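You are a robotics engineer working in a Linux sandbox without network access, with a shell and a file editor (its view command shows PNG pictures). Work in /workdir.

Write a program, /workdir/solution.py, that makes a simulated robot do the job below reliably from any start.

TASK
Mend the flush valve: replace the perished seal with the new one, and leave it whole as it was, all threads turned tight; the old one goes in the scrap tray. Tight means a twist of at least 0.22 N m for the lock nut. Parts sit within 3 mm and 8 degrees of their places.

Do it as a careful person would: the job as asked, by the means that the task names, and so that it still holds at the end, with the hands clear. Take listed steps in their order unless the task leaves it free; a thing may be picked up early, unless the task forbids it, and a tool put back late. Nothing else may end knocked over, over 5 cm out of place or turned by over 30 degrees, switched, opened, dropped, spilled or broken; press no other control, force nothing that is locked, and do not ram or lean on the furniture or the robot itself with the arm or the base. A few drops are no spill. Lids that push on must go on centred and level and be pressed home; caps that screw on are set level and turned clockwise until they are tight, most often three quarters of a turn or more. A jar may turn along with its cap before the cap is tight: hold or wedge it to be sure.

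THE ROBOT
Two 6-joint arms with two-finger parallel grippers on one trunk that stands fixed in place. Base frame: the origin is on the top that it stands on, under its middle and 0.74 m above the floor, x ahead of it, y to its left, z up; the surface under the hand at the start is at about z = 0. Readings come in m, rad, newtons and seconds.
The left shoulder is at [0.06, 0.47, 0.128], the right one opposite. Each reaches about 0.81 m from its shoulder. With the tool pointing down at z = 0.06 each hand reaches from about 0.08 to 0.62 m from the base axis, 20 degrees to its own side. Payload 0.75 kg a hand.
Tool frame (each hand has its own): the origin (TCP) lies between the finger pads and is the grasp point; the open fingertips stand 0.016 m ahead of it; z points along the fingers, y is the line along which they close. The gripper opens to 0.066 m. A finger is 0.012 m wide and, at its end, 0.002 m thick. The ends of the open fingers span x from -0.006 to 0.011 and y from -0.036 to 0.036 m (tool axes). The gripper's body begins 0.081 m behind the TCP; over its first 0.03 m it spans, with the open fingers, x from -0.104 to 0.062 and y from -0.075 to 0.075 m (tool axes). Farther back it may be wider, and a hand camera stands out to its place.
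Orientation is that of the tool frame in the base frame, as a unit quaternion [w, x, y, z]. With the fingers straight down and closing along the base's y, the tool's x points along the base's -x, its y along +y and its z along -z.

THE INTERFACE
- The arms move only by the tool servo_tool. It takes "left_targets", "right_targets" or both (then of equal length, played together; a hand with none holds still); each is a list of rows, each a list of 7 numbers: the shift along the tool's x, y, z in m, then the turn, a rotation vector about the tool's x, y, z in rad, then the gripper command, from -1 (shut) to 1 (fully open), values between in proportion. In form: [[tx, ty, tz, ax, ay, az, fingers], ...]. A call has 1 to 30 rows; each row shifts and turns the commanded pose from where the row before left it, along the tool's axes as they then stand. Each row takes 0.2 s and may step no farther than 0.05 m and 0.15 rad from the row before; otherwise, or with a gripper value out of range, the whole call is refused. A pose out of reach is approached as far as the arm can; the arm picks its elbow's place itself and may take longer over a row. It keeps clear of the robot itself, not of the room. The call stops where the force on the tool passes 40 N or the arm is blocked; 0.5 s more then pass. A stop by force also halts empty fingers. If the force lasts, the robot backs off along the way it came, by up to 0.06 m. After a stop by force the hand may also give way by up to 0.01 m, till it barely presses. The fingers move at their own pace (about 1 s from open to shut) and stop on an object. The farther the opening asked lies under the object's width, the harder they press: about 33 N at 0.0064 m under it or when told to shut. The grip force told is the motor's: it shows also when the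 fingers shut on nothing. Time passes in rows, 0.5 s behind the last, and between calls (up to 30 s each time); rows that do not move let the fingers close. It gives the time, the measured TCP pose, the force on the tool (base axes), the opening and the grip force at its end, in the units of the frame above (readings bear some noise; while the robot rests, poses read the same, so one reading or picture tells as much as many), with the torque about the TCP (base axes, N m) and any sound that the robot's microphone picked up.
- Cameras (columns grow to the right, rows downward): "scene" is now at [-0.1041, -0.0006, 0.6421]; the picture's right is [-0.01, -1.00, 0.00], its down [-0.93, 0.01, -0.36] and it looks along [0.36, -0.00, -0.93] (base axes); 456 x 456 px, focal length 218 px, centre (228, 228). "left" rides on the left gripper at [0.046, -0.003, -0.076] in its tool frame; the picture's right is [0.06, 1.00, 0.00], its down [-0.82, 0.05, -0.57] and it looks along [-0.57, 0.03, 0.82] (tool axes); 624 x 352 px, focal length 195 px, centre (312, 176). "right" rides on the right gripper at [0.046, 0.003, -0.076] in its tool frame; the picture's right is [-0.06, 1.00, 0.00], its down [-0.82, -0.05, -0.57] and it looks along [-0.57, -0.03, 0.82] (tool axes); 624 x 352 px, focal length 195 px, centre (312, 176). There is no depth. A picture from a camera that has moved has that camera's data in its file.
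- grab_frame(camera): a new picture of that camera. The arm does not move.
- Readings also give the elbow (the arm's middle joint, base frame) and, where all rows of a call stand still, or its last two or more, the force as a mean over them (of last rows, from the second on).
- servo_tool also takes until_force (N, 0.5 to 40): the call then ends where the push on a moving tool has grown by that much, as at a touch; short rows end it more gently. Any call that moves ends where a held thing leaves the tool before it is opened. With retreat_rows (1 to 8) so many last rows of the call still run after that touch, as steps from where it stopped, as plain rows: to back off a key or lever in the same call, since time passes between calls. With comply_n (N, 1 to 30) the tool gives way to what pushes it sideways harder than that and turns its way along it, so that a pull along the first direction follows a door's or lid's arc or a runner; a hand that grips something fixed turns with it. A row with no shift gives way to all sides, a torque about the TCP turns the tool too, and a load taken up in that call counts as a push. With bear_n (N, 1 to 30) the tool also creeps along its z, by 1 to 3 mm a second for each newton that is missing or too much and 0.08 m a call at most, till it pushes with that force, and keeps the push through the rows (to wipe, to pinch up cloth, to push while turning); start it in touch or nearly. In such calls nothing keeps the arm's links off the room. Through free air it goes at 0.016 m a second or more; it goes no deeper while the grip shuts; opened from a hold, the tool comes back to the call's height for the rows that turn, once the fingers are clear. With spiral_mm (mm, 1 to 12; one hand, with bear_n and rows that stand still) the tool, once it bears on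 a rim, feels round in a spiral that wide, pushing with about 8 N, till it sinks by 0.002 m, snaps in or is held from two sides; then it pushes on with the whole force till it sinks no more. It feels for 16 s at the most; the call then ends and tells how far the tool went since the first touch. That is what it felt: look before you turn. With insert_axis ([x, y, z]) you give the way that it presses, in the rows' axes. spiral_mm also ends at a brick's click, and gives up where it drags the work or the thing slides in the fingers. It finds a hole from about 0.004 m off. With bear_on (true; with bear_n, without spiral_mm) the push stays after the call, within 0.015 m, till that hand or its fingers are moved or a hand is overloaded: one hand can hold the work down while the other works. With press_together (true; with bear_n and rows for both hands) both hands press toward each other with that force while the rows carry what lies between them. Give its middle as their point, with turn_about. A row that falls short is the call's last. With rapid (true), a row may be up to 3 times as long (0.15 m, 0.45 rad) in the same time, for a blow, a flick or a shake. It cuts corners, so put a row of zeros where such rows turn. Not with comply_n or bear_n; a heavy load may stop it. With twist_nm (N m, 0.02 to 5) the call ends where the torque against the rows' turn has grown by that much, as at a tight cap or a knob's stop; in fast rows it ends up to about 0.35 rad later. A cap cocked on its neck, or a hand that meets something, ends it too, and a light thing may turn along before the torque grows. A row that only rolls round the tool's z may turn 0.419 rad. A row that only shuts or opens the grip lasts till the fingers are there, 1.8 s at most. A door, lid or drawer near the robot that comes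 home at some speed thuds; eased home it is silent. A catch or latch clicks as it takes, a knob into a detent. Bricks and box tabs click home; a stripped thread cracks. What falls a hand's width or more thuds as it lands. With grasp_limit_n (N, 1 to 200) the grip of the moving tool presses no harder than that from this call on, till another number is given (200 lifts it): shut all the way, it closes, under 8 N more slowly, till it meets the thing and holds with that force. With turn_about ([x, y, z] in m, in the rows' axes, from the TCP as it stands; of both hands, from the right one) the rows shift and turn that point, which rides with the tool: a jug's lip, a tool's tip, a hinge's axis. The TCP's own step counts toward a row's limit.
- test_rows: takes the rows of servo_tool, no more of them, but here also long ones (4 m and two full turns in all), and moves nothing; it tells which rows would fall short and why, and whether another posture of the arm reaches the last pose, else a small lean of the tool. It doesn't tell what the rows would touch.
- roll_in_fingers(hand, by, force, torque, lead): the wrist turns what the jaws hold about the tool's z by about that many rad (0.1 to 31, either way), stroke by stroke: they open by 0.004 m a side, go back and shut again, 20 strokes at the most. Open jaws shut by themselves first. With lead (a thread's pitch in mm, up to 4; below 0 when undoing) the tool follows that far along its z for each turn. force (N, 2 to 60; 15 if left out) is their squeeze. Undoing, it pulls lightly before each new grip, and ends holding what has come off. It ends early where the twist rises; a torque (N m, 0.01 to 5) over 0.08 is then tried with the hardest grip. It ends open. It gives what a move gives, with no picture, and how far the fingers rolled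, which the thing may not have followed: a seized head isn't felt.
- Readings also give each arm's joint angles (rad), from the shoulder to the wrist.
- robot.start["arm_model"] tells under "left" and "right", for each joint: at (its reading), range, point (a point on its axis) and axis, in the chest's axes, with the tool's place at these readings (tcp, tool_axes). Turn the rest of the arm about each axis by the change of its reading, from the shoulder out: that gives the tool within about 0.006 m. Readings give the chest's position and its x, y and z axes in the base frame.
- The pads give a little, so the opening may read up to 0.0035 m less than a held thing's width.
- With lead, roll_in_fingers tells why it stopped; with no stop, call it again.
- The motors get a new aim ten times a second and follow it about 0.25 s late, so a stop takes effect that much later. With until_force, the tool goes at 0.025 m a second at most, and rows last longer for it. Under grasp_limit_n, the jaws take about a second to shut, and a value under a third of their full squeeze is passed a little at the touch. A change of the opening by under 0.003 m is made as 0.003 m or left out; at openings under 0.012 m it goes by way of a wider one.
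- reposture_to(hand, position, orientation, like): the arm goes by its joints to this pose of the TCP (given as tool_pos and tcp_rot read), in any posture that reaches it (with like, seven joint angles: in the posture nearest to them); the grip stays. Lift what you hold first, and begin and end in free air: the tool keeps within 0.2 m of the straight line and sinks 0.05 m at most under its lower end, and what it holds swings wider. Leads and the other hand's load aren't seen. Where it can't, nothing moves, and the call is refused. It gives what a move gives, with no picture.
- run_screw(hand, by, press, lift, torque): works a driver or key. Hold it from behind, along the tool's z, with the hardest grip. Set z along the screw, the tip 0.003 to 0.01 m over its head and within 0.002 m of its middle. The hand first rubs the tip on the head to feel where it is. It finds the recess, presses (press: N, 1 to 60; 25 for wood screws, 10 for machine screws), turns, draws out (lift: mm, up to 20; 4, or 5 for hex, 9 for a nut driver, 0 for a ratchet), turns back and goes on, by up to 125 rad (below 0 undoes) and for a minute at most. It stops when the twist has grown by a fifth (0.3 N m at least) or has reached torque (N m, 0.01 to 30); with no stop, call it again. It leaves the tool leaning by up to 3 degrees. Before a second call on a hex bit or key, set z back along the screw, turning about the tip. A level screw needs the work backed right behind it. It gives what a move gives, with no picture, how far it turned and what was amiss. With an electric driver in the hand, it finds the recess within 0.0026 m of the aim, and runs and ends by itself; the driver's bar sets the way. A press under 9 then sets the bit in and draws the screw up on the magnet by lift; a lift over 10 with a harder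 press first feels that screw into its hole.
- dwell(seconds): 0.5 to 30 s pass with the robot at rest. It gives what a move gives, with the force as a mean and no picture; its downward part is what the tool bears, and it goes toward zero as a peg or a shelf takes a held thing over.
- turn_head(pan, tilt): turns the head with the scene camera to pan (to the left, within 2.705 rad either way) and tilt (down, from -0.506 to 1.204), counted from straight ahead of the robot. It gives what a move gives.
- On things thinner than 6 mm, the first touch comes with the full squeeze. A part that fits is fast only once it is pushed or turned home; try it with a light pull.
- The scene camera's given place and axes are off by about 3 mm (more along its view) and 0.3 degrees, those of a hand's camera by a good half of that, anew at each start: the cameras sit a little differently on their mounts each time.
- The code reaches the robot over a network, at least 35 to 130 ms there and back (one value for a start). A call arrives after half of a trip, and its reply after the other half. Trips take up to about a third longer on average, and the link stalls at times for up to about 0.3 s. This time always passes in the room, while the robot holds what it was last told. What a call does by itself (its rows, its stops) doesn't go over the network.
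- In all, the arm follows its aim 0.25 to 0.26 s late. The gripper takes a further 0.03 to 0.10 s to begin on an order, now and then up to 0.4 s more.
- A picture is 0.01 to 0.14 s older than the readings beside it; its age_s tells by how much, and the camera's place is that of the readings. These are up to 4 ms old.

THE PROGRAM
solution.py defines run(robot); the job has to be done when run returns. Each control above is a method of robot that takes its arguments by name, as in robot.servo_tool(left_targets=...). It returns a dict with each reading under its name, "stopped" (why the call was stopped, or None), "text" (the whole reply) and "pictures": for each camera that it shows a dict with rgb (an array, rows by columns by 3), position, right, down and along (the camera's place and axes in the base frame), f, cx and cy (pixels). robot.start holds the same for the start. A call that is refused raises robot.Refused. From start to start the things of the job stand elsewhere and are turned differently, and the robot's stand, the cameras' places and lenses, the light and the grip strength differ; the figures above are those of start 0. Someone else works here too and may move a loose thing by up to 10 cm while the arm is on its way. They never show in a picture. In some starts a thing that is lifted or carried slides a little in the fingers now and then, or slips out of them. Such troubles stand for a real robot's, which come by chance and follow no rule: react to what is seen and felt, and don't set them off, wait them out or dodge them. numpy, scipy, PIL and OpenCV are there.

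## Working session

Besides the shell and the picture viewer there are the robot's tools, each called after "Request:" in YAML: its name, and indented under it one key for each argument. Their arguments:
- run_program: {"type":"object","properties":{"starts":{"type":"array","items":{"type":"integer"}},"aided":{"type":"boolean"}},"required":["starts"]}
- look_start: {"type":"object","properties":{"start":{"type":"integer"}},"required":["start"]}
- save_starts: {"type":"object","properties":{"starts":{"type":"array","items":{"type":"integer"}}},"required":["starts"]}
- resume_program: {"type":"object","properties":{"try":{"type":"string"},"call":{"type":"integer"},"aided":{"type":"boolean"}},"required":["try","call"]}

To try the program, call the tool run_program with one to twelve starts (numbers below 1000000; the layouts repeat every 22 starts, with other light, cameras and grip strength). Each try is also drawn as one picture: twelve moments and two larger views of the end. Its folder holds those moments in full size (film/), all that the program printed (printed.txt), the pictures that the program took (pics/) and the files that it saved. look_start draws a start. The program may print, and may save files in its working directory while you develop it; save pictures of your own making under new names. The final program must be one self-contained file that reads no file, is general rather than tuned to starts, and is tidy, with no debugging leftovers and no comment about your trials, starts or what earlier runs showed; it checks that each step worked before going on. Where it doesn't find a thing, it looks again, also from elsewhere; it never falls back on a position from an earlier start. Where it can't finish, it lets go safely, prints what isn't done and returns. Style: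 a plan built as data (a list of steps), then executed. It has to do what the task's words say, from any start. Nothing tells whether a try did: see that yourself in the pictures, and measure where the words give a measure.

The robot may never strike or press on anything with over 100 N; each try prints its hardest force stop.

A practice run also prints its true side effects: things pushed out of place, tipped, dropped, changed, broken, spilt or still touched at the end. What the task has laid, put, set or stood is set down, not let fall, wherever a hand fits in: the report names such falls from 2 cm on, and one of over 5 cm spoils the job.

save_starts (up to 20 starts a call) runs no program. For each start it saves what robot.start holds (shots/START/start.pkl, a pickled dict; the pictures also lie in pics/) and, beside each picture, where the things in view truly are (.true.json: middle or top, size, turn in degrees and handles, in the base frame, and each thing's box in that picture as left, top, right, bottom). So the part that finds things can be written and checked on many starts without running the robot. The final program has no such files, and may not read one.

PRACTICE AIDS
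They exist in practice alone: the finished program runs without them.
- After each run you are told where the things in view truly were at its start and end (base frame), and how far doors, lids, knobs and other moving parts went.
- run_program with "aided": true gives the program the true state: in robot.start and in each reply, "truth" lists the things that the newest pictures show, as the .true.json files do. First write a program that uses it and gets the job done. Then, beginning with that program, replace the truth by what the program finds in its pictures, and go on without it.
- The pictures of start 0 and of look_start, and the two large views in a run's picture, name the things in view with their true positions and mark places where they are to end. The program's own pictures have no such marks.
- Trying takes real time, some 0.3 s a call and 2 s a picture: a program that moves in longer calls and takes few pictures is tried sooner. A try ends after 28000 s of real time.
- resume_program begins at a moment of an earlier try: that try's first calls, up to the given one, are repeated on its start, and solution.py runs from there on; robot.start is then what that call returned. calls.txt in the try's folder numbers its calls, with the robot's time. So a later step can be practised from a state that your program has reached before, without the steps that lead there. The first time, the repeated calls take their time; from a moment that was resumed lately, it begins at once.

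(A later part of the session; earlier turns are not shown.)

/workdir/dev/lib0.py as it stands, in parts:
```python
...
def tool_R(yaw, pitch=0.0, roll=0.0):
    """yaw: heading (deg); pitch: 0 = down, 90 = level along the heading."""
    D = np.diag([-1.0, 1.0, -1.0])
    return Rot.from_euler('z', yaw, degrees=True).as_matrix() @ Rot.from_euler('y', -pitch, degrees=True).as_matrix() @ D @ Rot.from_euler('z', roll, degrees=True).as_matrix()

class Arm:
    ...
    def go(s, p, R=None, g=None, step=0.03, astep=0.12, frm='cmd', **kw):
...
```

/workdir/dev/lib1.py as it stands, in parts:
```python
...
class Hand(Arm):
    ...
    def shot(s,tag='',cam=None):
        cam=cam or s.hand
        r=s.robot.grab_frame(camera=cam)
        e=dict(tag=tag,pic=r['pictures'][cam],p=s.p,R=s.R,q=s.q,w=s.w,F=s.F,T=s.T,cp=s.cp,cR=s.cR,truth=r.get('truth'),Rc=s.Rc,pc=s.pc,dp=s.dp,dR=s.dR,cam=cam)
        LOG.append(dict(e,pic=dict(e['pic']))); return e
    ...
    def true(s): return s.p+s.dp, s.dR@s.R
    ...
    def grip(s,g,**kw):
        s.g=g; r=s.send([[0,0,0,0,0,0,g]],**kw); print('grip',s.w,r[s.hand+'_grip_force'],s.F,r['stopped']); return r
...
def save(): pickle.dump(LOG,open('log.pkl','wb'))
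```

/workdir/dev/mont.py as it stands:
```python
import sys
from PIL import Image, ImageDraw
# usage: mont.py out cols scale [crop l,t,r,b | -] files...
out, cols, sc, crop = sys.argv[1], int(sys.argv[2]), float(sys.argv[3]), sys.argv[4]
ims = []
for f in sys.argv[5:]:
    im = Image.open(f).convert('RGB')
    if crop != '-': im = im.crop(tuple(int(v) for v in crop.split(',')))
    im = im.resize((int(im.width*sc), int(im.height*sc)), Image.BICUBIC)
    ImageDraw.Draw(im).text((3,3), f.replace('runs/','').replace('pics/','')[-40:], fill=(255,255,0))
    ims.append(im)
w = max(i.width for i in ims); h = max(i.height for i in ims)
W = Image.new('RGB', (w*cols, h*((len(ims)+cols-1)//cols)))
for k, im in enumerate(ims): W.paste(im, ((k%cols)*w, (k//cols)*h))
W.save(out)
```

Request:
run_program:
  starts: [0]
  aided: true

```text
start 0: the program ran to its end; ended at 62 s after 64 calls; force stops 0; side effects: none; picture: runs/007_start0/film.png
truly, at the start (base frame, m): new seal middle [0.182, -0.066, 0.026], turned 61.0 degrees; valve cage middle [0.035, -0.15, 0.074], turned 90.0 degrees; half-flush float middle [0.035, -0.15, 0.126], turned 90.0 degrees; valve head middle [0.035, -0.15, 0.163], turned 90.0 degrees; lock nut middle [0.035, -0.15, 0.18], turned 90.0 degrees; scrap tray top [0.173, 0.067, 0.003], turned 74.0 degrees; seal peg middle [0.182, -0.066, 0.018], turned 61.0 degrees; flush valve stand middle [0.035, -0.15, 0.094], turned 90.0 degrees; filter mat middle [0.23, -0.57, 0.008], turned 93.0 degrees
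truly, at the end (base frame, m): new seal middle [0.182, -0.066, 0.026], turned 61.0 degrees; valve cage middle [0.035, -0.15, 0.074], turned 90.0 degrees; half-flush float middle [0.035, -0.15, 0.126], turned 90.0 degrees; valve head middle [0.035, -0.15, 0.163], turned 90.0 degrees; lock nut middle [0.035, -0.15, 0.182], turned -163.0 degrees; scrap tray top [0.173, 0.067, 0.003], turned 74.0 degrees; flush valve stand middle [0.035, -0.15, 0.094], turned 90.0 degrees; seal peg middle [0.182, -0.066, 0.018], turned 61.0 degrees; flush valve leaflet middle [-0.223, -0.011, 0.133], turned 99.0 degrees; scrap tray middle [0.173, 0.067, 0.014], turned 74.0 degrees
  35 -150  180] y175 t0 |  head [  35 -150  163] y90 t0 | stand [  35 -150   94] y90 t0
2.10 q7 -1.037 F [0.5 0.9 3.2] T [-0.19  0.21 -0.16] w 0.03 [  0.4  -0.2 191.2] k nut [  35 -150  180] y-162 t0 |  head [  35 -150  163] y90 t0 | stand [  35 -150   94] y90 t0
grip 0.0459 0.1 [ 0.8 -0.5  0.6] None
k nut [  35 -150  180] y-162 t0 |  head [  35 -150  163] y90 t0 | stand [  35 -150   94] y90 t0
grip 0.03 32.8 [0.7 1.9 1.3] None
0.70 q7 0.361 F [ 0.3 -0.9 -0.5] T [ 0.2   0.34 -0.14] w 0.03 [  0.1  -0.1 189.6] k nut [  35 -150  180] y-122 t0 |  head [  35 -150  163] y90 t0 | stand [  35 -150   94] y90 t0
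1.40 q7 -0.339 F [-0.1 -0.7  0.4] T [ 0.11  0.29 -0.15] w 0.03 [  0.3  -0.1 189.7] k nut [  35 -150  181] y-82 t0 |  head [  35 -150  163] y90 t0 | stand [  35 -150   94] y90 t0
2.10 q7 -1.035 F [-0.1 -0.6 -0.3] T [-0.05  0.25 -0.16] w 0.03 [  0.4  -0.1 189.8] k nut [  35 -150  181] y-42 t0 |  head [  35 -150  163] y90 t0 | stand [  35 -150   94] y90 t0
grip 0.0459 0.0 [ 1.1 -3.5 -0.3] None
k nut [  35 -150  181] y-42 t0 |  head [  35 -150  163] y90 t0 | stand [  35 -150   94] y90 t0
grip 0.03 33.0 [-0.8  2.2  1.1] None
0.70 q7 0.361 F [-0.3  0.9  0.1] T [ 0.15  0.27 -0.13] w 0.03 [  0.1   0.2 189.5] k nut [  35 -150  181] y-3 t0 |  head [  35 -150  163] y90 t0 | stand [  35 -150   94] y90 t0
1.40 q7 -0.335 F [ 1.2 -1.6  0.5] T [ 0.05  0.27 -0.14] w 0.03 [  0.1   0.2 189.6] k nut [  35 -150  181] y37 t0 |  head [  35 -150  163] y90 t0 | stand [  35 -150   94] y90 t0
2.10 q7 -1.035 F [-0.2 -0.6  0.5] T [ 0.19  0.18 -0.11] w 0.03 [  0.2   0.2 189.7] k nut [  35 -150  181] y77 t0 |  head [  35 -150  163] y90 t0 | stand [  35 -150   94] y90 t0
grip 0.0459 0.2 [ 1.9 -2.5  0. ] None
k nut [  35 -150  181] y77 t0 |  head [  35 -150  163] y90 t0 | stand [  35 -150   94] y90 t0
grip 0.03 32.9 [0.6 1.6 0.9] None
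0.70 q7 0.363 F [-0.1 -1.2 -0.8] T [ 0.14  0.27 -0.17] w 0.03 [  0.1  -0.1 189.9] k nut [  35 -150  181] y117 t0 |  head [  35 -150  163] y90 t0 | stand [  35 -150   94] y90 t0
1.40 q7 -0.339 F [-0.3 -0.1 -0.5] T [-0.01  0.23 -0.16] w 0.03 [  0.2  -0.2 190. ] k nut [  35 -150  181] y157 t0 |  head [  35 -150  163] y90 t0 | stand [  35 -150   94] y90 t0
2.10 q7 -1.037 F [-0.2 -0.3  1.1] T [ 0.16  0.18 -0.13] w 0.03 [  0.3  -0.1 190.1] k nut [  35 -150  182] y-163 t0 |  head [  35 -150  163] y90 t0 | stand [  35 -150   94] y90 t0
grip 0.0459 0.0 [-0.2 -1.6 -0.4] None
k nut [  35 -150  182] y-163 t0 |  head [  35 -150  163] y90 t0 | stand [  35 -150   94] y90 t0
```

```bash
cd /workdir; head -16 $(ls -d runs/* | tail -1)/printed.txt
```

```text
mount [ 0.0446  0.0016 -0.0763] 0.9791666666666666
fix  dp [-2.6  1.9 -2.3] dR [0.03 0.41 0.45] in 0.97 tcp [  0.1  -2.8 214.7]
  fine [-1.5  0.8  0.2  0.3  0.6  0. ] [-0.3 -0.2  0.3 -0.1  0.3  0. ]
fix  dp [-2.4  1.1 -1.9] dR [0.47 0.46 0.81] in 0.96 tcp [  0.5  -0.6 191.1]
at nut t=7 tcp [  0.5  -0.6 191.1] z [ 0.004  0.01  -1.   ] F [0.2 1.3 2.5] T [-0.06 -0.08  0.01] w 0.0459 gf 0.0 None
grip 0.0306 33.4 [ 1.  -1.5  1.4] None
0.05 q7 1.019 F [-0.5  0.2  1.8] T [-0.06 -0.04 -0.41] w 0.0306 [ -0.   -0.  191.1] k nut [  35 -150  180] y90 t0 |  head [  35 -150  163] y90 t0 | stand [  35 -150   94] y90 t0
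0.10 q7 0.965 F [-1.7 -1.7  2.9] T [ 0.08 -0.06 -0.21] w 0.0303 [ -0.1  -0.2 191.1] k nut [  35 -150  180] y90 t0 |  head [  35 -150  163] y90 t0 | stand [  35 -150   94] y90 t0
0.15 q7 0.922 F [ 0.3 -0.7  3. ] T [ 0.01  0.03 -0.36] w 0.03 [ -0.1  -0.2 191. ] k nut [  35 -150  180] y90 t0 |  head [  35 -150  163] y90 t0 | stand [  35 -150   94] y90 t0
0.20 q7 0.876 F [-1.5  0.  -0.3] T [-0.04 -0.07 -0.47] w 0.03 [ -0.1  -0.2 191. ] k nut [  35 -150  180] y90 t0 |  head [  35 -150  163] y90 t0 | stand [  35 -150   94] y90 t0
0.25 q7 0.827 F [-1.3 -0.5  0.5] T [ 0.14 -0.02 -0.54] w 0.03 [ -0.3  -0.2 191. ] k nut [  35 -150  180] y91 t0 |  head [  35 -150  163] y90 t0 | stand [  35 -150   94] y90 t0
0.30 q7 0.773 F [-1.7 -1.3 -0.1] T [ 0.25  0.16 -0.43] w 0.03 [ -0.3  -0.2 191. ] k nut [  35 -150  180] y94 t0 |  head [  35 -150  163] y90 t0 | stand [  35 -150   94] y90 t0
0.40 q7 0.672 F [ 0.4 -1.2  1. ] T [ 0.2   0.26 -0.26] w 0.03 [ -0.2  -0.3 191. ] k nut [  35 -150  180] y100 t0 |  head [  35 -150  163] y90 t0 | stand [  35 -150   94] y90 t0
0.50 q7 0.564 F [-0.6 -0.7  0.5] T [ 0.22  0.24 -0.18] w 0.03 [ -0.2  -0.3 191. ] k nut [  35 -150  180] y106 t0 |  head [  35 -150  163] y90 t0 | stand [  35 -150   94] y90 t0
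0.90 q7 0.164 F [-0.4 -0.2  0.9] T [ 0.18  0.25 -0.13] w 0.03 [ -0.1  -0.4 191. ] k nut [  35 -150  180] y129 t0 |  head [  35 -150  163] y90 t0 | stand [  35 -150   94] y90 t0
1.30 q7 -0.237 F [ 0.5 -3.3  0.3] T [ 0.3   0.07 -0.11] w 0.03 [  0.1  -0.3 191. ] k nut [  35 -150  180] y152 t0 |  head [  35 -150  163] y90 t0 | stand [  35 -150   94] y90 t0
```

```bash
cd /workdir; cat >> dev/lib1.py <<'EOF'
import time
def brief(e,*names):
    return ' | '.join('%s %s y%d t%d'%(t['name'][-5:],(np.array(t['centre'])*1e3).round().astype(int),t['yaw'],t['tilt']) for n in names for t in e['truth'] if t['name']==n and 'centre' in t)
def resume0(robot):
    a = Hand(robot, 'right'); a.pc=np.array([0.0446,0.0016,-0.0763]); a.Rc=Rot.from_rotvec([-0.4687,-0.498,1.574]).as_matrix()
    a.dp=np.array([-2.4,1.1,-1.9])/1e3; a.dR=Rot.from_rotvec([.4,.45,0],degrees=True).as_matrix(); a.V=np.array([.035,-.15,0]); a.g=a.w/.033-1
    if a.r['right_grip_force']>5: a.g=-1
    return a
def rz(d): return Rot.from_rotvec([0,0,d]).as_matrix()
EOF
cat > dev/e4.py <<'EOF'
def run(robot):
    t0=time.time()
    a = resume0(robot); V=a.V
    for stroke in range(8):
        a.grip(-1)
        t1=time.time()
        a.go(a.cp+0.0006*Z, rz(2.4)@a.cR, astep=0.3)
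        t2=time.time()
        z0=a.p[2]
        a.go(a.cp+0.005*Z)
        t3=time.time()
        e=a.shot('turn'); print('lift %.1f'%((a.p[2]-z0)*1e3),'F',a.F,'w',a.w,((a.true()[0]-V)*1e3).round(1),brief(e,'lock nut','flush valve stand'),'times %.1f %.1f %.1f'%(t2-t1,t3-t2,time.time()-t3))
        if a.p[2]-z0>0.003: break
        a.go(a.cp-0.005*Z)
        a.grip(0.4)
        a.go(a.cp, rz(-2.4)@a.cR, astep=0.4)
    print(time.time()-t0)
    save()
EOF
cat dev/lib0.py dev/ef.py dev/lib1.py dev/e4.py > solution.py
```

```text
(no output)
```

Request:
resume_program:
  try: "007_start0"
  call: 64
  aided: true

```text
start 0: the program ran to its end; ended at 131 s after 56 calls; force stops 0; side effects: none; picture: runs/008_start0/film.png
truly, at the start (base frame, m): new seal middle [0.182, -0.066, 0.026], turned 61.0 degrees; valve cage middle [0.035, -0.15, 0.074], turned 90.0 degrees; half-flush float middle [0.035, -0.15, 0.126], turned 90.0 degrees; valve head middle [0.035, -0.15, 0.163], turned 90.0 degrees; lock nut middle [0.035, -0.15, 0.18], turned 90.0 degrees; scrap tray top [0.173, 0.067, 0.003], turned 74.0 degrees; seal peg middle [0.182, -0.066, 0.018], turned 61.0 degrees; flush valve stand middle [0.035, -0.15, 0.094], turned 90.0 degrees; filter mat middle [0.23, -0.57, 0.008], turned 93.0 degrees
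truly, at the end (base frame, m): new seal middle [0.182, -0.066, 0.026], turned 61.0 degrees; valve cage middle [0.035, -0.15, 0.074], turned 90.0 degrees; half-flush float middle [0.035, -0.15, 0.126], turned 90.0 degrees; valve head middle [0.035, -0.15, 0.163], turned 90.0 degrees; lock nut middle [0.035, -0.15, 0.185], turned -147.0 degrees; scrap tray top [0.173, 0.067, 0.003], turned 74.0 degrees; flush valve stand middle [0.035, -0.15, 0.094], turned 90.0 degrees; seal peg middle [0.182, -0.066, 0.018], turned 61.0 degrees; flush valve leaflet middle [-0.223, -0.011, 0.133], turned 99.0 degrees; scrap tray middle [0.173, 0.067, 0.014], turned 74.0 degrees
grip 0.03 32.8 [0.4 2.7 2.1] None
lift 0.0 F [-0.8  3.  -5.9] w 0.03 [  0.5  -0.2 190.1] k nut [  35 -150  182] y-26 t0 | stand [  35 -150   94] y90 t0 times 20.5 6.7 1.3
grip 0.0459 0.0 [ 0.3 -0.7  0. ] None
grip 0.0309 33.5 [0.8 4.  0.3] None
lift 0.1 F [ 0.7  1.5 -8.9] w 0.0309 [  0.9  -0.3 189.2] k nut [  35 -150  183] y111 t0 | stand [  35 -150   94] y90 t0 times 18.3 6.3 1.1
grip 0.0459 0.0 [ 0.4 -0.9 -0.6] None
grip 0.03 32.9 [1.1 0.  0.6] None
lift 0.1 F [ 0.4  2.6 -8. ] w 0.03 [  1.1  -0.  190.4] k nut [  35 -150  183] y-112 t0 | stand [  35 -150   94] y90 t0 times 17.0 5.6 1.2
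grip 0.0459 0.0 [ 0.1 -0.9 -1.9] None
grip 0.0309 32.8 [-0.4 -1.6 -0.4] None
lift 0.1 F [ -1.1   1.2 -10.3] w 0.0309 [  1.   -0.3 191.6] k nut [  35 -150  184] y25 t0 | stand [  35 -150   94] y90 t0 times 18.7 6.5 1.3
grip 0.0459 0.1 [ 0.3 -1.1 -0.4] None
grip 0.03 33.2 [-0.9 -0.6 -0.1] None
lift 0.1 F [  0.    1.5 -11.1] w 0.03 [  1.2  -0.5 191.6] k nut [  35 -150  184] y161 t0 | stand [  35 -150   94] y90 t0 times 23.8 7.2 1.5
grip 0.0462 0.1 [-0.1 -1.6 -1.5] None
grip 0.0306 33.2 [ 0.2 -0.5 -0.3] None
lift 0.0 F [-0.5  1.6 -8.2] w 0.0306 [  1.1  -0.4 193.8] k nut [  35 -150  184] y-61 t0 | stand [  35 -150   94] y90 t0 times 20.0 6.6 1.2
grip 0.0465 0.0 [ 0.5 -2.  -0.5] None
grip 0.0306 33.5 [0.5 0.  0.9] None
lift 0.1 F [-0.1  0.8 -9.2] w 0.0306 [  0.6  -0.2 194.1] k nut [  35 -150  185] y75 t0 | stand [  35 -150   94] y90 t0 times 21.0 6.4 1.2
grip 0.0465 0.1 [ 0.4 -2.  -0.9] None
grip 0.03 33.2 [-0.8 -1.3 -0.8] None
lift 0.1 F [ 0.   1.2 -8.5] w 0.03 [  1.   -0.3 195.5] k nut [  35 -150  185] y-147 t0 | stand [  35 -150   94] y90 t0 times 19.5 7.1 1.2
grip 0.0459 0.1 [ 0.5 -1.8 -0.9] None
422.61601066589355
```

```bash
cd /workdir; ls -ld --time-style=full-iso runs/*/ ; ls -l --time-style=full-iso runs/*/printed.txt runs/*/solution.py runs/*/log.pkl | awk '{print $7,$9}'
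```

```text
drwxr-xr-x 4 agent agent 4096 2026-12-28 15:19:41.691783659 +0000 runs/003_start0/
drwxr-xr-x 4 agent agent 4096 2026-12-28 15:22:02.891789615 +0000 runs/004_start1/
drwxr-xr-x 4 agent agent 4096 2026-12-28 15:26:32.275800977 +0000 runs/005_start0/
drwxr-xr-x 4 agent agent 4096 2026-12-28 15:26:07.595799936 +0000 runs/005_start10/
drwxr-xr-x 4 agent agent 4096 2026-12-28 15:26:32.603800991 +0000 runs/005_start12/
drwxr-xr-x 4 agent agent 4096 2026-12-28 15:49:30.903859125 +0000 runs/006_start0/
drwxr-xr-x 4 agent agent 4096 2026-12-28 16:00:18.091886422 +0000 runs/007_start0/
drwxr-xr-x 4 agent agent 4096 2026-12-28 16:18:40.439932918 +0000 runs/008_start0/
15:19:25.349168118 runs/003_start0/printed.txt
15:18:00.348239400 runs/003_start0/solution.py
15:21:48.789967254 runs/004_start1/printed.txt
15:20:50.585631174 runs/004_start1/solution.py
15:26:00.895799653 runs/005_start0/log.pkl
15:24:11.335795032 runs/005_start0/printed.txt
15:24:10.824109165 runs/005_start0/solution.py
15:25:56.799799481 runs/005_start10/log.pkl
15:24:12.250235725 runs/005_start10/printed.txt
15:24:11.751912489 runs/005_start10/solution.py
15:26:01.651799685 runs/005_start12/log.pkl
15:24:13.528397319 runs/005_start12/printed.txt
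15:24:13.028818332 runs/005_start12/solution.py
15:49:09.294247794 runs/006_start0/log.pkl
15:49:09.291858214 runs/006_start0/printed.txt
15:30:33.189485974 runs/006_start0/solution.py
15:59:43.279884954 runs/007_start0/log.pkl
15:59:43.263884953 runs/007_start0/printed.txt
15:53:03.304304481 runs/007_start0/solution.py
16:18:03.541767383 runs/008_start0/log.pkl
16:18:03.539931361 runs/008_start0/printed.txt
16:04:39.062221165 runs/008_start0/solution.py
```

```bash
cd /workdir; cat > dev/kin.py <<'EOF'
import numpy as np
from scipy.spatial.transform import Rotation as Rot
JOINTS=[0,1,3,4,5,6]
class Kin:
    def __init__(s, start, hand):
        m=start['arm_model'][hand]
        s.at=np.array(m['at'])[JOINTS]; s.pt=np.array(m['point'])[JOINTS]+start['chest position']; s.ax=np.array(m['axis'])[JOINTS]
        s.ax/=np.linalg.norm(s.ax,axis=1,keepdims=True)
        s.tcp=np.array(m['tcp'])+start['chest position']
        u,_,vt=np.linalg.svd(np.array(m['tool_axes']).T); s.R=u@vt
    def fk(s,q):
        R,t=np.eye(3),np.zeros(3); A=[];O=[]
        for j in range(6):
            a,o=R@s.ax[j],R@s.pt[j]+t; A.append(a); O.append(o)
            Q=Rot.from_rotvec(a*(q[j]-s.at[j])).as_matrix()
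            R,t=Q@R,Q@(t-o)+o
        p=R@s.tcp+t; A=np.array(A); O=np.array(O)
        return p,R@s.R,np.vstack([np.cross(A,p-O).T,A.T]),O
EOF
cat > /tmp/t.py <<'EOF'
import sys; sys.path.insert(0,'dev')
from ef import *; from kin import *
for s in (0,10):
    D=pickle.load(open(f'runs/005_start{s}/log.pkl','rb')); K=Kin(D['start'],'right'); qp=None
    for e in D['log'][:24]:
        q=e['q'][JOINTS]; p,R,J,_=K.fk(q)
        dq=np.linalg.solve(J,np.r_[e['cp']-e['p'],Rot.from_matrix(e['cR']@e['R'].T).as_rotvec()])
        tau=J.T@np.r_[e['F'],e['T']]
        if qp is not None: print('fkerr',((p-e['p'])*1e3).round(1),'moved',((q-qp)*1e3).round().astype(int),'lag mrad',(dq*1e3).round(0),'tau',tau.round(2))
        qp=q
EOF
python3 /tmp/t.py | cut -c1-200
```

```text
fkerr [-0.2  0.2 -0.3] moved [   1    2  134    0 -135   -1] lag mrad [ -6. -12.  -1.  13.  -2. -16.] tau [-0.    0.37 -1.82  0.09 -1.41  0.11]
fkerr [ 0.  -0.   0.1] moved [  0  -2  98   0 -99   0] lag mrad [ -7. -11.   2.  13.  -3. -16.] tau [-0.03 -0.25 -1.84  0.07 -1.03  0.06]
fkerr [-0.1  0.1 -0.4] moved [  0   0 -78   0  89   0] lag mrad [ -6.  -9. -21.  13.  10. -16.] tau [-0.15  0.89  0.76  0.05 -0.14  0.08]
fkerr [ 0.3 -0.2  0.4] moved [  -1    0 -151    0  136    0] lag mrad [ -7.   4. -22.  14.   8. -16.] tau [0.   0.31 2.19 0.09 1.23 0.06]
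fkerr [ 0.  -0.2  0.1] moved [   1   50   60    0 -119   -2] lag mrad [ -7.   6.  -4.  14.  -0. -15.] tau [-0.27 -0.61 -0.67 -0.07 -0.01  0.12]
fkerr [ 0.1 -0.1  0.2] moved [  -1 -146  169    0   -8   -4] lag mrad [ -6. -14.   2.  13.  -3. -11.] tau [ 0.04 -0.02 -1.73  0.06 -1.02  0.04]
fkerr [ 0.3 -0.2 -0.3] moved [ 57  84 -84   0   0  53] lag mrad [ -1.   3. -16.  13.  -0.  -1.] tau [-0.22  0.49  1.93 -0.13  0.92 -0.11]
fkerr [ 0.1 -0.3  0.1] moved [-112    1   -3    0    0 -110] lag mrad [-14.   2. -14.  14.   1. -16.] tau [-0.02  0.29  1.57  0.07  0.76  0.08]
fkerr [-0.2  0.2  0.3] moved [ 49   2  54   0 -65 569] lag mrad [ 1. -3.  1. 14. -3.  1.] tau [-0.06 -0.32 -0.88 -0.06 -0.28 -0.08]
fkerr [ 0.2 -0.1 -0. ] moved [  0   0   2   0   2 523] lag mrad [-2. -2. -1. 15. -2. -0.] tau [-0.21 -0.57 -0.65 -0.2   0.01 -0.12]
fkerr [-0.1 -0.2 -0.3] moved [    2     2     0     0     0 -1551] lag mrad [ -2.  -4.   1.  14.  -3. -19.] tau [-0.26 -0.28 -0.28 -0.04  0.03  0.13]
fkerr [0.3 0.1 0. ] moved [  0   0   1   0  -2 508] lag mrad [-3. -6. -0. 14. -3. -3.] tau [ 0.01 -0.44 -1.2  -0.03 -0.41 -0.1 ]
fkerr [-0.2  0.2  0.3] moved [   2  166 -164    2  260    1] lag mrad [ -4.   2. -14.  12.   6.  -5.] tau [ 0.01  0.37  2.2  -0.05  1.11  0.05]
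fkerr [ 0.2 -0.   0. ] moved [   0  167 -155    0  248    0] lag mrad [ -5.   0. -11.  12.   5.  -7.] tau [ 0.01  0.23  2.   -0.09  0.88  0.08]
fkerr [-0.  -0.1 -0. ] moved [   0 -548  567   -5 -880    6] lag mrad [ -5. -13.   5.  19.  -9. -11.] tau [-0.1   0.23 -1.71 -0.08 -1.17 -0.03]
fkerr [0.5 0.2 0.8] moved [  -2 -276  309  -11 -384    3] lag mrad [ -5. -10.   3.  31. -11. -18.] tau [-0.63 -0.05 -1.53 -0.32 -0.84 -0.03]
fkerr [0.3 0.1 0.1] moved [   0 -207  262   12 -319  -14] lag mrad [ -4.  -4.   3.  20. -13.  -3.] tau [-0.29 -0.41 -1.81 -0.11 -0.8   0.  ]
fkerr [-0.2 -0.2  0.1] moved [   7  188 -321   -1  735   14] lag mrad [ -8.   6. -17.  17.   5. -12.] tau [0.11 0.54 1.64 0.21 0.59 0.07]
fkerr [ 0.2 -0.3  0.1] moved [ -2 272  -2   1  77  -5] lag mrad [ -9.   5.  -9.  17.   1. -11.] tau [0.01 0.38 1.48 0.08 0.58 0.09]
fkerr [-0.1 -0.2  0.2] moved [  -1   67  108    0 -178    0] lag mrad [-5.  4.  4. 16. -8. -7.] tau [ 0.41 -0.67 -0.84  0.36  0.01  0.07]
fkerr [ 0.1 -0.1 -0.2] moved [  -2  -51  163   -3 -301   -4] lag mrad [-5.  2. 15. 20. -0. -6.] tau [ 0.57 -1.76 -4.32  0.13 -1.62 -0.12]
fkerr [ 0.1 -0.1  0.1] moved [  -4 -272  176    5 -225   -1] lag mrad [  1. -10.   3.  12.  -4.  -2.] tau [ 0.5  -0.21 -1.68  0.3  -0.81  0.07]
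fkerr [-0.2  0.2  0.1] moved [   4  222 -747    0 1035    5] lag mrad [ -3.   7. -20.  14.  12.  -7.] tau [-0.14  0.24  1.72 -0.17  0.84 -0.08]
fkerr [-0.3  0.1 -0.1] moved [   0    2  132    0 -136   -2] lag mrad [ -5. -10.   5.  14.  -4.  -9.] tau [ 0.02 -0.32 -2.24  0.05 -1.24  0.06]
fkerr [ 0.2  0.4 -0.3] moved [   0    0  100    0 -102   -1] lag mrad [ -6. -11.   7.  14.  -5. -10.] tau [-0.37 -0.34 -2.08 -0.21 -1.1  -0.04]
fkerr [0.5 0.1 0.3] moved [  0   0 -86  -2  96   0] lag mrad [ -6. -11.  -9.  13.   1. -10.] tau [-0.29  1.07  1.44 -0.12  0.26  0.03]
fkerr [-0.2 -0.2 -0.2] moved [   0    5 -151    2  135    0] lag mrad [ -4.   1. -10.  12.   4. -10.] tau [-0.15  0.16  1.88 -0.02  1.13  0.02]
fkerr [ 0.4 -0.2 -0.2] moved [   0   47   62   -2 -119    1] lag mrad [ -6.   4.   6.  14.  -6. -10.] tau [-0.11 -0.98 -1.02  0.01 -0.08  0.06]
fkerr [0.5 0.3 0.2] moved [   0 -150  180    0  -21   -1] lag mrad [ -7. -11.   3.  15.   1. -11.] tau [ 0.02 -0.11 -1.76  0.05 -0.97  0.03]
fkerr [ 0.3 -0.1 -0. ] moved [ 61  84 -87   0   4  56] lag mrad [ -5.   5. -14.  13.   2.  -6.] tau [ 0.19  0.33  2.01  0.11  1.04 -0.09]
fkerr [0.5 0.1 0. ] moved [-117    4   -4    0    1 -112] lag mrad [-11.   1. -11.  14.   1. -14.] tau [0.08 0.26 1.32 0.12 0.75 0.07]
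fkerr [-0.2  0.3 -0.1] moved [ 49   0  56   4 -64 565] lag mrad [ 2. -1.  3. 12. -1.  4.] tau [-0.36 -0.54 -1.1  -0.34 -0.41 -0.08]
fkerr [ 0.  -0.6 -0.2] moved [  1   0   4   0   2 526] lag mrad [ 0. -3.  2. 10. -3.  4.] tau [-0.43 -0.9  -1.37 -0.36 -0.28 -0.06]
fkerr [-0.   0.1  0.2] moved [    6     1     0    -4    -2 -1552] lag mrad [ -5.  -3.  -1.  14.  -0. -14.] tau [-0.09 -0.69 -1.33 -0.07 -0.42  0.04]
fkerr [ 0.1  0.1 -0.4] moved [  0   0   3   0  -4 506] lag mrad [-6. -3. -1. 15.  1.  2.] tau [ 0.11 -0.37 -0.32 -0.08  0.   -0.05]
fkerr [ 0.2 -0.1 -0.1] moved [   0  166 -169    2  269    5] lag mrad [ -5.   3. -14.  11.   5.  -4.] tau [0.07 0.29 2.07 0.01 1.08 0.09]
fkerr [ 0.1  0.4 -0. ] moved [   1  168 -161    0  251    0] lag mrad [ -5.   2. -13.  11.   5.  -4.] tau [0.   0.07 1.97 0.   0.99 0.09]
fkerr [-0.4  0.2 -0.2] moved [  -1 -547  580   -2 -895    2] lag mrad [ -5. -13.   7.  16.  -8.  -7.] tau [-0.08 -0.12 -2.17 -0.09 -1.29 -0.03]
fkerr [ 0.4 -0.2 -0.4] moved [  -2 -275  317   -5 -389    2] lag mrad [ -6.  -7.   4.  23. -12. -12.] tau [-0.1  -0.53 -2.14 -0.03 -1.    0.03]
fkerr [0.3 0.  0.2] moved [   3 -201  264    0 -332    3] lag mrad [ -9.  -3.   2.  26.  -9. -19.] tau [ 0.19 -0.09 -1.19  0.12 -0.54  0.07]
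fkerr [ 0.2 -0.3 -0. ] moved [   6  183 -321   -2  746    7] lag mrad [-12.   5. -19.  20.   6. -18.] tau [0.12 0.56 1.86 0.11 0.7  0.01]
fkerr [-0.  -0.1  0.3] moved [ -4 267  -4   7  82 -10] lag mrad [ -9.  11. -19.  15.   6.  -9.] tau [0.04 0.45 2.14 0.07 0.95 0.01]
fkerr [0.2 0.1 0. ] moved [  -2   70  100    0 -177    2] lag mrad [ -6.   8.   1.  14.  -4. -10.] tau [ 0.16 -0.46 -0.58  0.22  0.04  0.03]
fkerr [ 0.2 -0.4 -0.1] moved [  -5  -49  159    0 -293   -6] lag mrad [-1. -1. 21. 13. -8. -2.] tau [ 0.38 -1.64 -4.44  0.24 -1.66  0.06]
fkerr [-0.  -0.3 -0.1] moved [   0 -274  185    0 -239   -3] lag mrad [ 0. -2.  4. 11. -9.  3.] tau [ 0.13 -0.73 -2.42  0.07 -1.06  0.02]
fkerr [ 0.  -0.2 -0.1] moved [  16  223 -749   -2 1047   17] lag mrad [-17.   4. -18.  16.   8. -20.] tau [-0.1   0.49  2.01 -0.04  0.85 -0.09]
```

```bash
cd /workdir; cat >> dev/kin.py <<'EOF'
    def ik(s,p,R,q):
        q=np.array(q,float)
        for it in range(60):
            p0,R0,J,_=s.fk(q); e=np.r_[p-p0,Rot.from_matrix(R@R0.T).as_rotvec()]
            if np.linalg.norm(e)<2e-5: break
            d=np.linalg.solve(J.T@J+1e-5*np.eye(6),J.T@e); q+=d*min(1,.3/abs(d).max())
        return q,np.linalg.norm(e)
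EOF
cat > /tmp/t.py <<'EOF'
import sys; sys.path.insert(0,'dev')
from lib0 import *; from kin import *
st=pickle.load(open('shots/0/start.pkl','rb')); K=Kin(st,'right'); S=np.array([.06,-.47,0])
for V in ([.035,-.15],[.135,-.15],[.135,-.1]):
    V=np.r_[V,0]; hd=np.degrees(np.arctan2(*(V-S)[[1,0]]))
    for pitch,yo in ((50,0),(55,0),(60,0),(55,20),(55,-20),(70,0),(80,0)):
        q=np.array([np.radians(hd),0,1.6,0,1.6,0]); out=[]
        for z in (.22,.16,.11,.0585):
            R=tool_R(hd+yo,pitch); p=V+[0,0,z]-R@[.004,0,.011]
            q,e=K.ik(p,R,q); out.append(q[1:].round(2))
        print(V[:2],pitch,yo,*out)
EOF
python3 /tmp/t.py; python3 dev/mont.py /tmp/a.png 3 2 0,0,456,300 runs/007_start0/film/0[357]*.png; ls runs/007_start0/film
```

```text
[ 0.035 -0.15 ] 50 0 [-0.65  2.37 -0.    0.55 -0.  ] [-0.58  2.54 -0.    0.31 -0.  ] [-0.47  2.66 -0.    0.08  0.  ] [-0.27  2.75  0.   -0.21 -0.  ]
[ 0.035 -0.15 ] 55 0 [-0.69  2.44 -0.    0.43 -0.  ] [-0.61  2.61 -0.    0.19  0.  ] [-0.47  2.72  0.   -0.07 -0.  ] [-0.24  2.8   0.   -0.38 -0.  ]
[ 0.035 -0.15 ] 60 0 [-0.72  2.5  -0.    0.31 -0.  ] [-0.62  2.67 -0.    0.05  0.  ] [-0.46  2.78  0.   -0.23 -0.  ] [-0.19  2.85  0.   -0.57 -0.  ]
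[ 0.035 -0.15 ] 55 20 [-0.61  2.39  0.89  0.74 -1.19] [-0.52  2.55  1.15  0.61 -1.52] [-0.38  2.66  1.51  0.55 -1.95] [-0.17  2.74  1.95  0.6  -2.47]
[ 0.035 -0.15 ] 55 -20 [-0.61  2.39 -0.89  0.74  1.18] [-0.52  2.55 -1.15  0.61  1.52] [-0.38  2.66 -1.51  0.55  1.95] [-0.17  2.74 -1.95  0.6   2.47]
[ 0.035 -0.15 ] 70 0 [-0.75  2.63 -0.01  0.04  0.  ] [-0.6   2.79  0.   -0.27 -0.  ] [-0.36  2.88  0.   -0.6  -0.  ] [ 0.01  2.92  0.   -1.01 -0.  ]
[ 0.035 -0.15 ] 80 0 [-0.73  2.75  0.   -0.27 -0.  ] [-0.5   2.89  0.   -0.65 -0.  ] [-0.15  2.95  0.   -1.06 -0.  ] [ 0.3   2.95  0.   -1.5  -0.  ]
[ 0.135 -0.15 ] 50 0 [-0.62  2.35 -0.    0.54 -0.  ] [-0.55  2.52 -0.    0.3  -0.  ] [-0.44  2.64 -0.    0.07  0.  ] [-0.24  2.72  0.   -0.21 -0.  ]
[ 0.135 -0.15 ] 55 0 [-0.66  2.42 -0.    0.42 -0.  ] [-0.57  2.59 -0.    0.17  0.  ] [-0.44  2.7   0.   -0.08 -0.  ] [-0.21  2.78  0.   -0.38 -0.  ]
[ 0.135 -0.15 ] 60 0 [-0.69  2.49 -0.    0.29 -0.  ] [-0.58  2.65 -0.    0.03  0.  ] [-0.42  2.76  0.   -0.24 -0.  ] [-0.16  2.83  0.   -0.57 -0.  ]
[ 0.135 -0.15 ] 55 20 [-0.58  2.38  0.89  0.72 -1.19] [-0.49  2.53  1.16  0.6  -1.53] [-0.36  2.64  1.53  0.54 -1.96] [-0.15  2.71  1.97  0.59 -2.48]
[ 0.135 -0.15 ] 55 -20 [-0.58  2.38 -0.89  0.72  1.18] [-0.49  2.53 -1.16  0.6   1.53] [-0.36  2.64 -1.53  0.54  1.96] [-0.15  2.71 -1.97  0.59  2.48]
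[ 0.135 -0.15 ] 70 0 [-0.71  2.62 -0.01  0.02  0.  ] [-0.56  2.77  0.   -0.28 -0.  ] [-0.33  2.86  0.   -0.61 -0.  ] [ 0.02  2.9   0.   -1.   -0.  ]
[ 0.135 -0.15 ] 80 0 [-0.69  2.73  0.   -0.3  -0.  ] [-0.46  2.87  0.   -0.66 -0.  ] [-0.13  2.93  0.   -1.05 -0.  ] [ 0.29  2.92  0.   -1.47 -0.  ]
[ 0.135 -0.1  ] 50 0 [-0.44  2.23 -0.    0.48 -0.  ] [-0.36  2.39 -0.    0.25 -0.  ] [-0.25  2.49 -0.    0.04  0.  ] [-0.09  2.56  0.   -0.2  -0.  ]
[ 0.135 -0.1  ] 55 0 [-0.47  2.3  -0.    0.35 -0.  ] [-0.38  2.45 -0.    0.11  0.  ] [-0.25  2.55  0.   -0.11 -0.  ] [-0.07  2.61  0.   -0.37 -0.  ]
[ 0.135 -0.1  ] 60 0 [-0.49  2.37 -0.    0.21 -0.  ] [-0.38  2.52  0.   -0.04 -0.  ] [-0.24  2.61  0.   -0.27 -0.  ] [-0.03  2.66  0.   -0.54 -0.  ]
[ 0.135 -0.1  ] 55 20 [-0.4   2.26  0.91  0.64 -1.18] [-0.31  2.4   1.22  0.52 -1.56] [-0.19  2.49  1.61  0.49 -2.  ] [-0.02  2.55  2.01  0.55 -2.46]
[ 0.135 -0.1  ] 55 -20 [-0.4   2.26 -0.91  0.64  1.18] [-0.31  2.4  -1.22  0.52  1.56] [-0.19  2.49 -1.61  0.49  2.  ] [-0.02  2.55 -2.01  0.55  2.46]
[ 0.135 -0.1  ] 70 0 [-0.5   2.5   0.   -0.08 -0.  ] [-0.35  2.63  0.   -0.35 -0.  ] [-0.16  2.7   0.   -0.62 -0.  ] [ 0.1   2.73  0.   -0.91 -0.  ]
[ 0.135 -0.1  ] 80 0 [-0.47  2.61  0.   -0.4  -0.  ] [-0.26  2.72  0.   -0.71 -0.  ] [-0.01  2.76  0.   -1.01 -0.  ] [ 0.29  2.76  0.   -1.31 -0.  ]
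00_0s.png
01_6s.png
02_11s.png
03_18s.png
04_26s.png
05_33s.png
06_38s.png
07_45s.png
08_50s.png
09_57s.png
10_62s.png
11_62s.png
```

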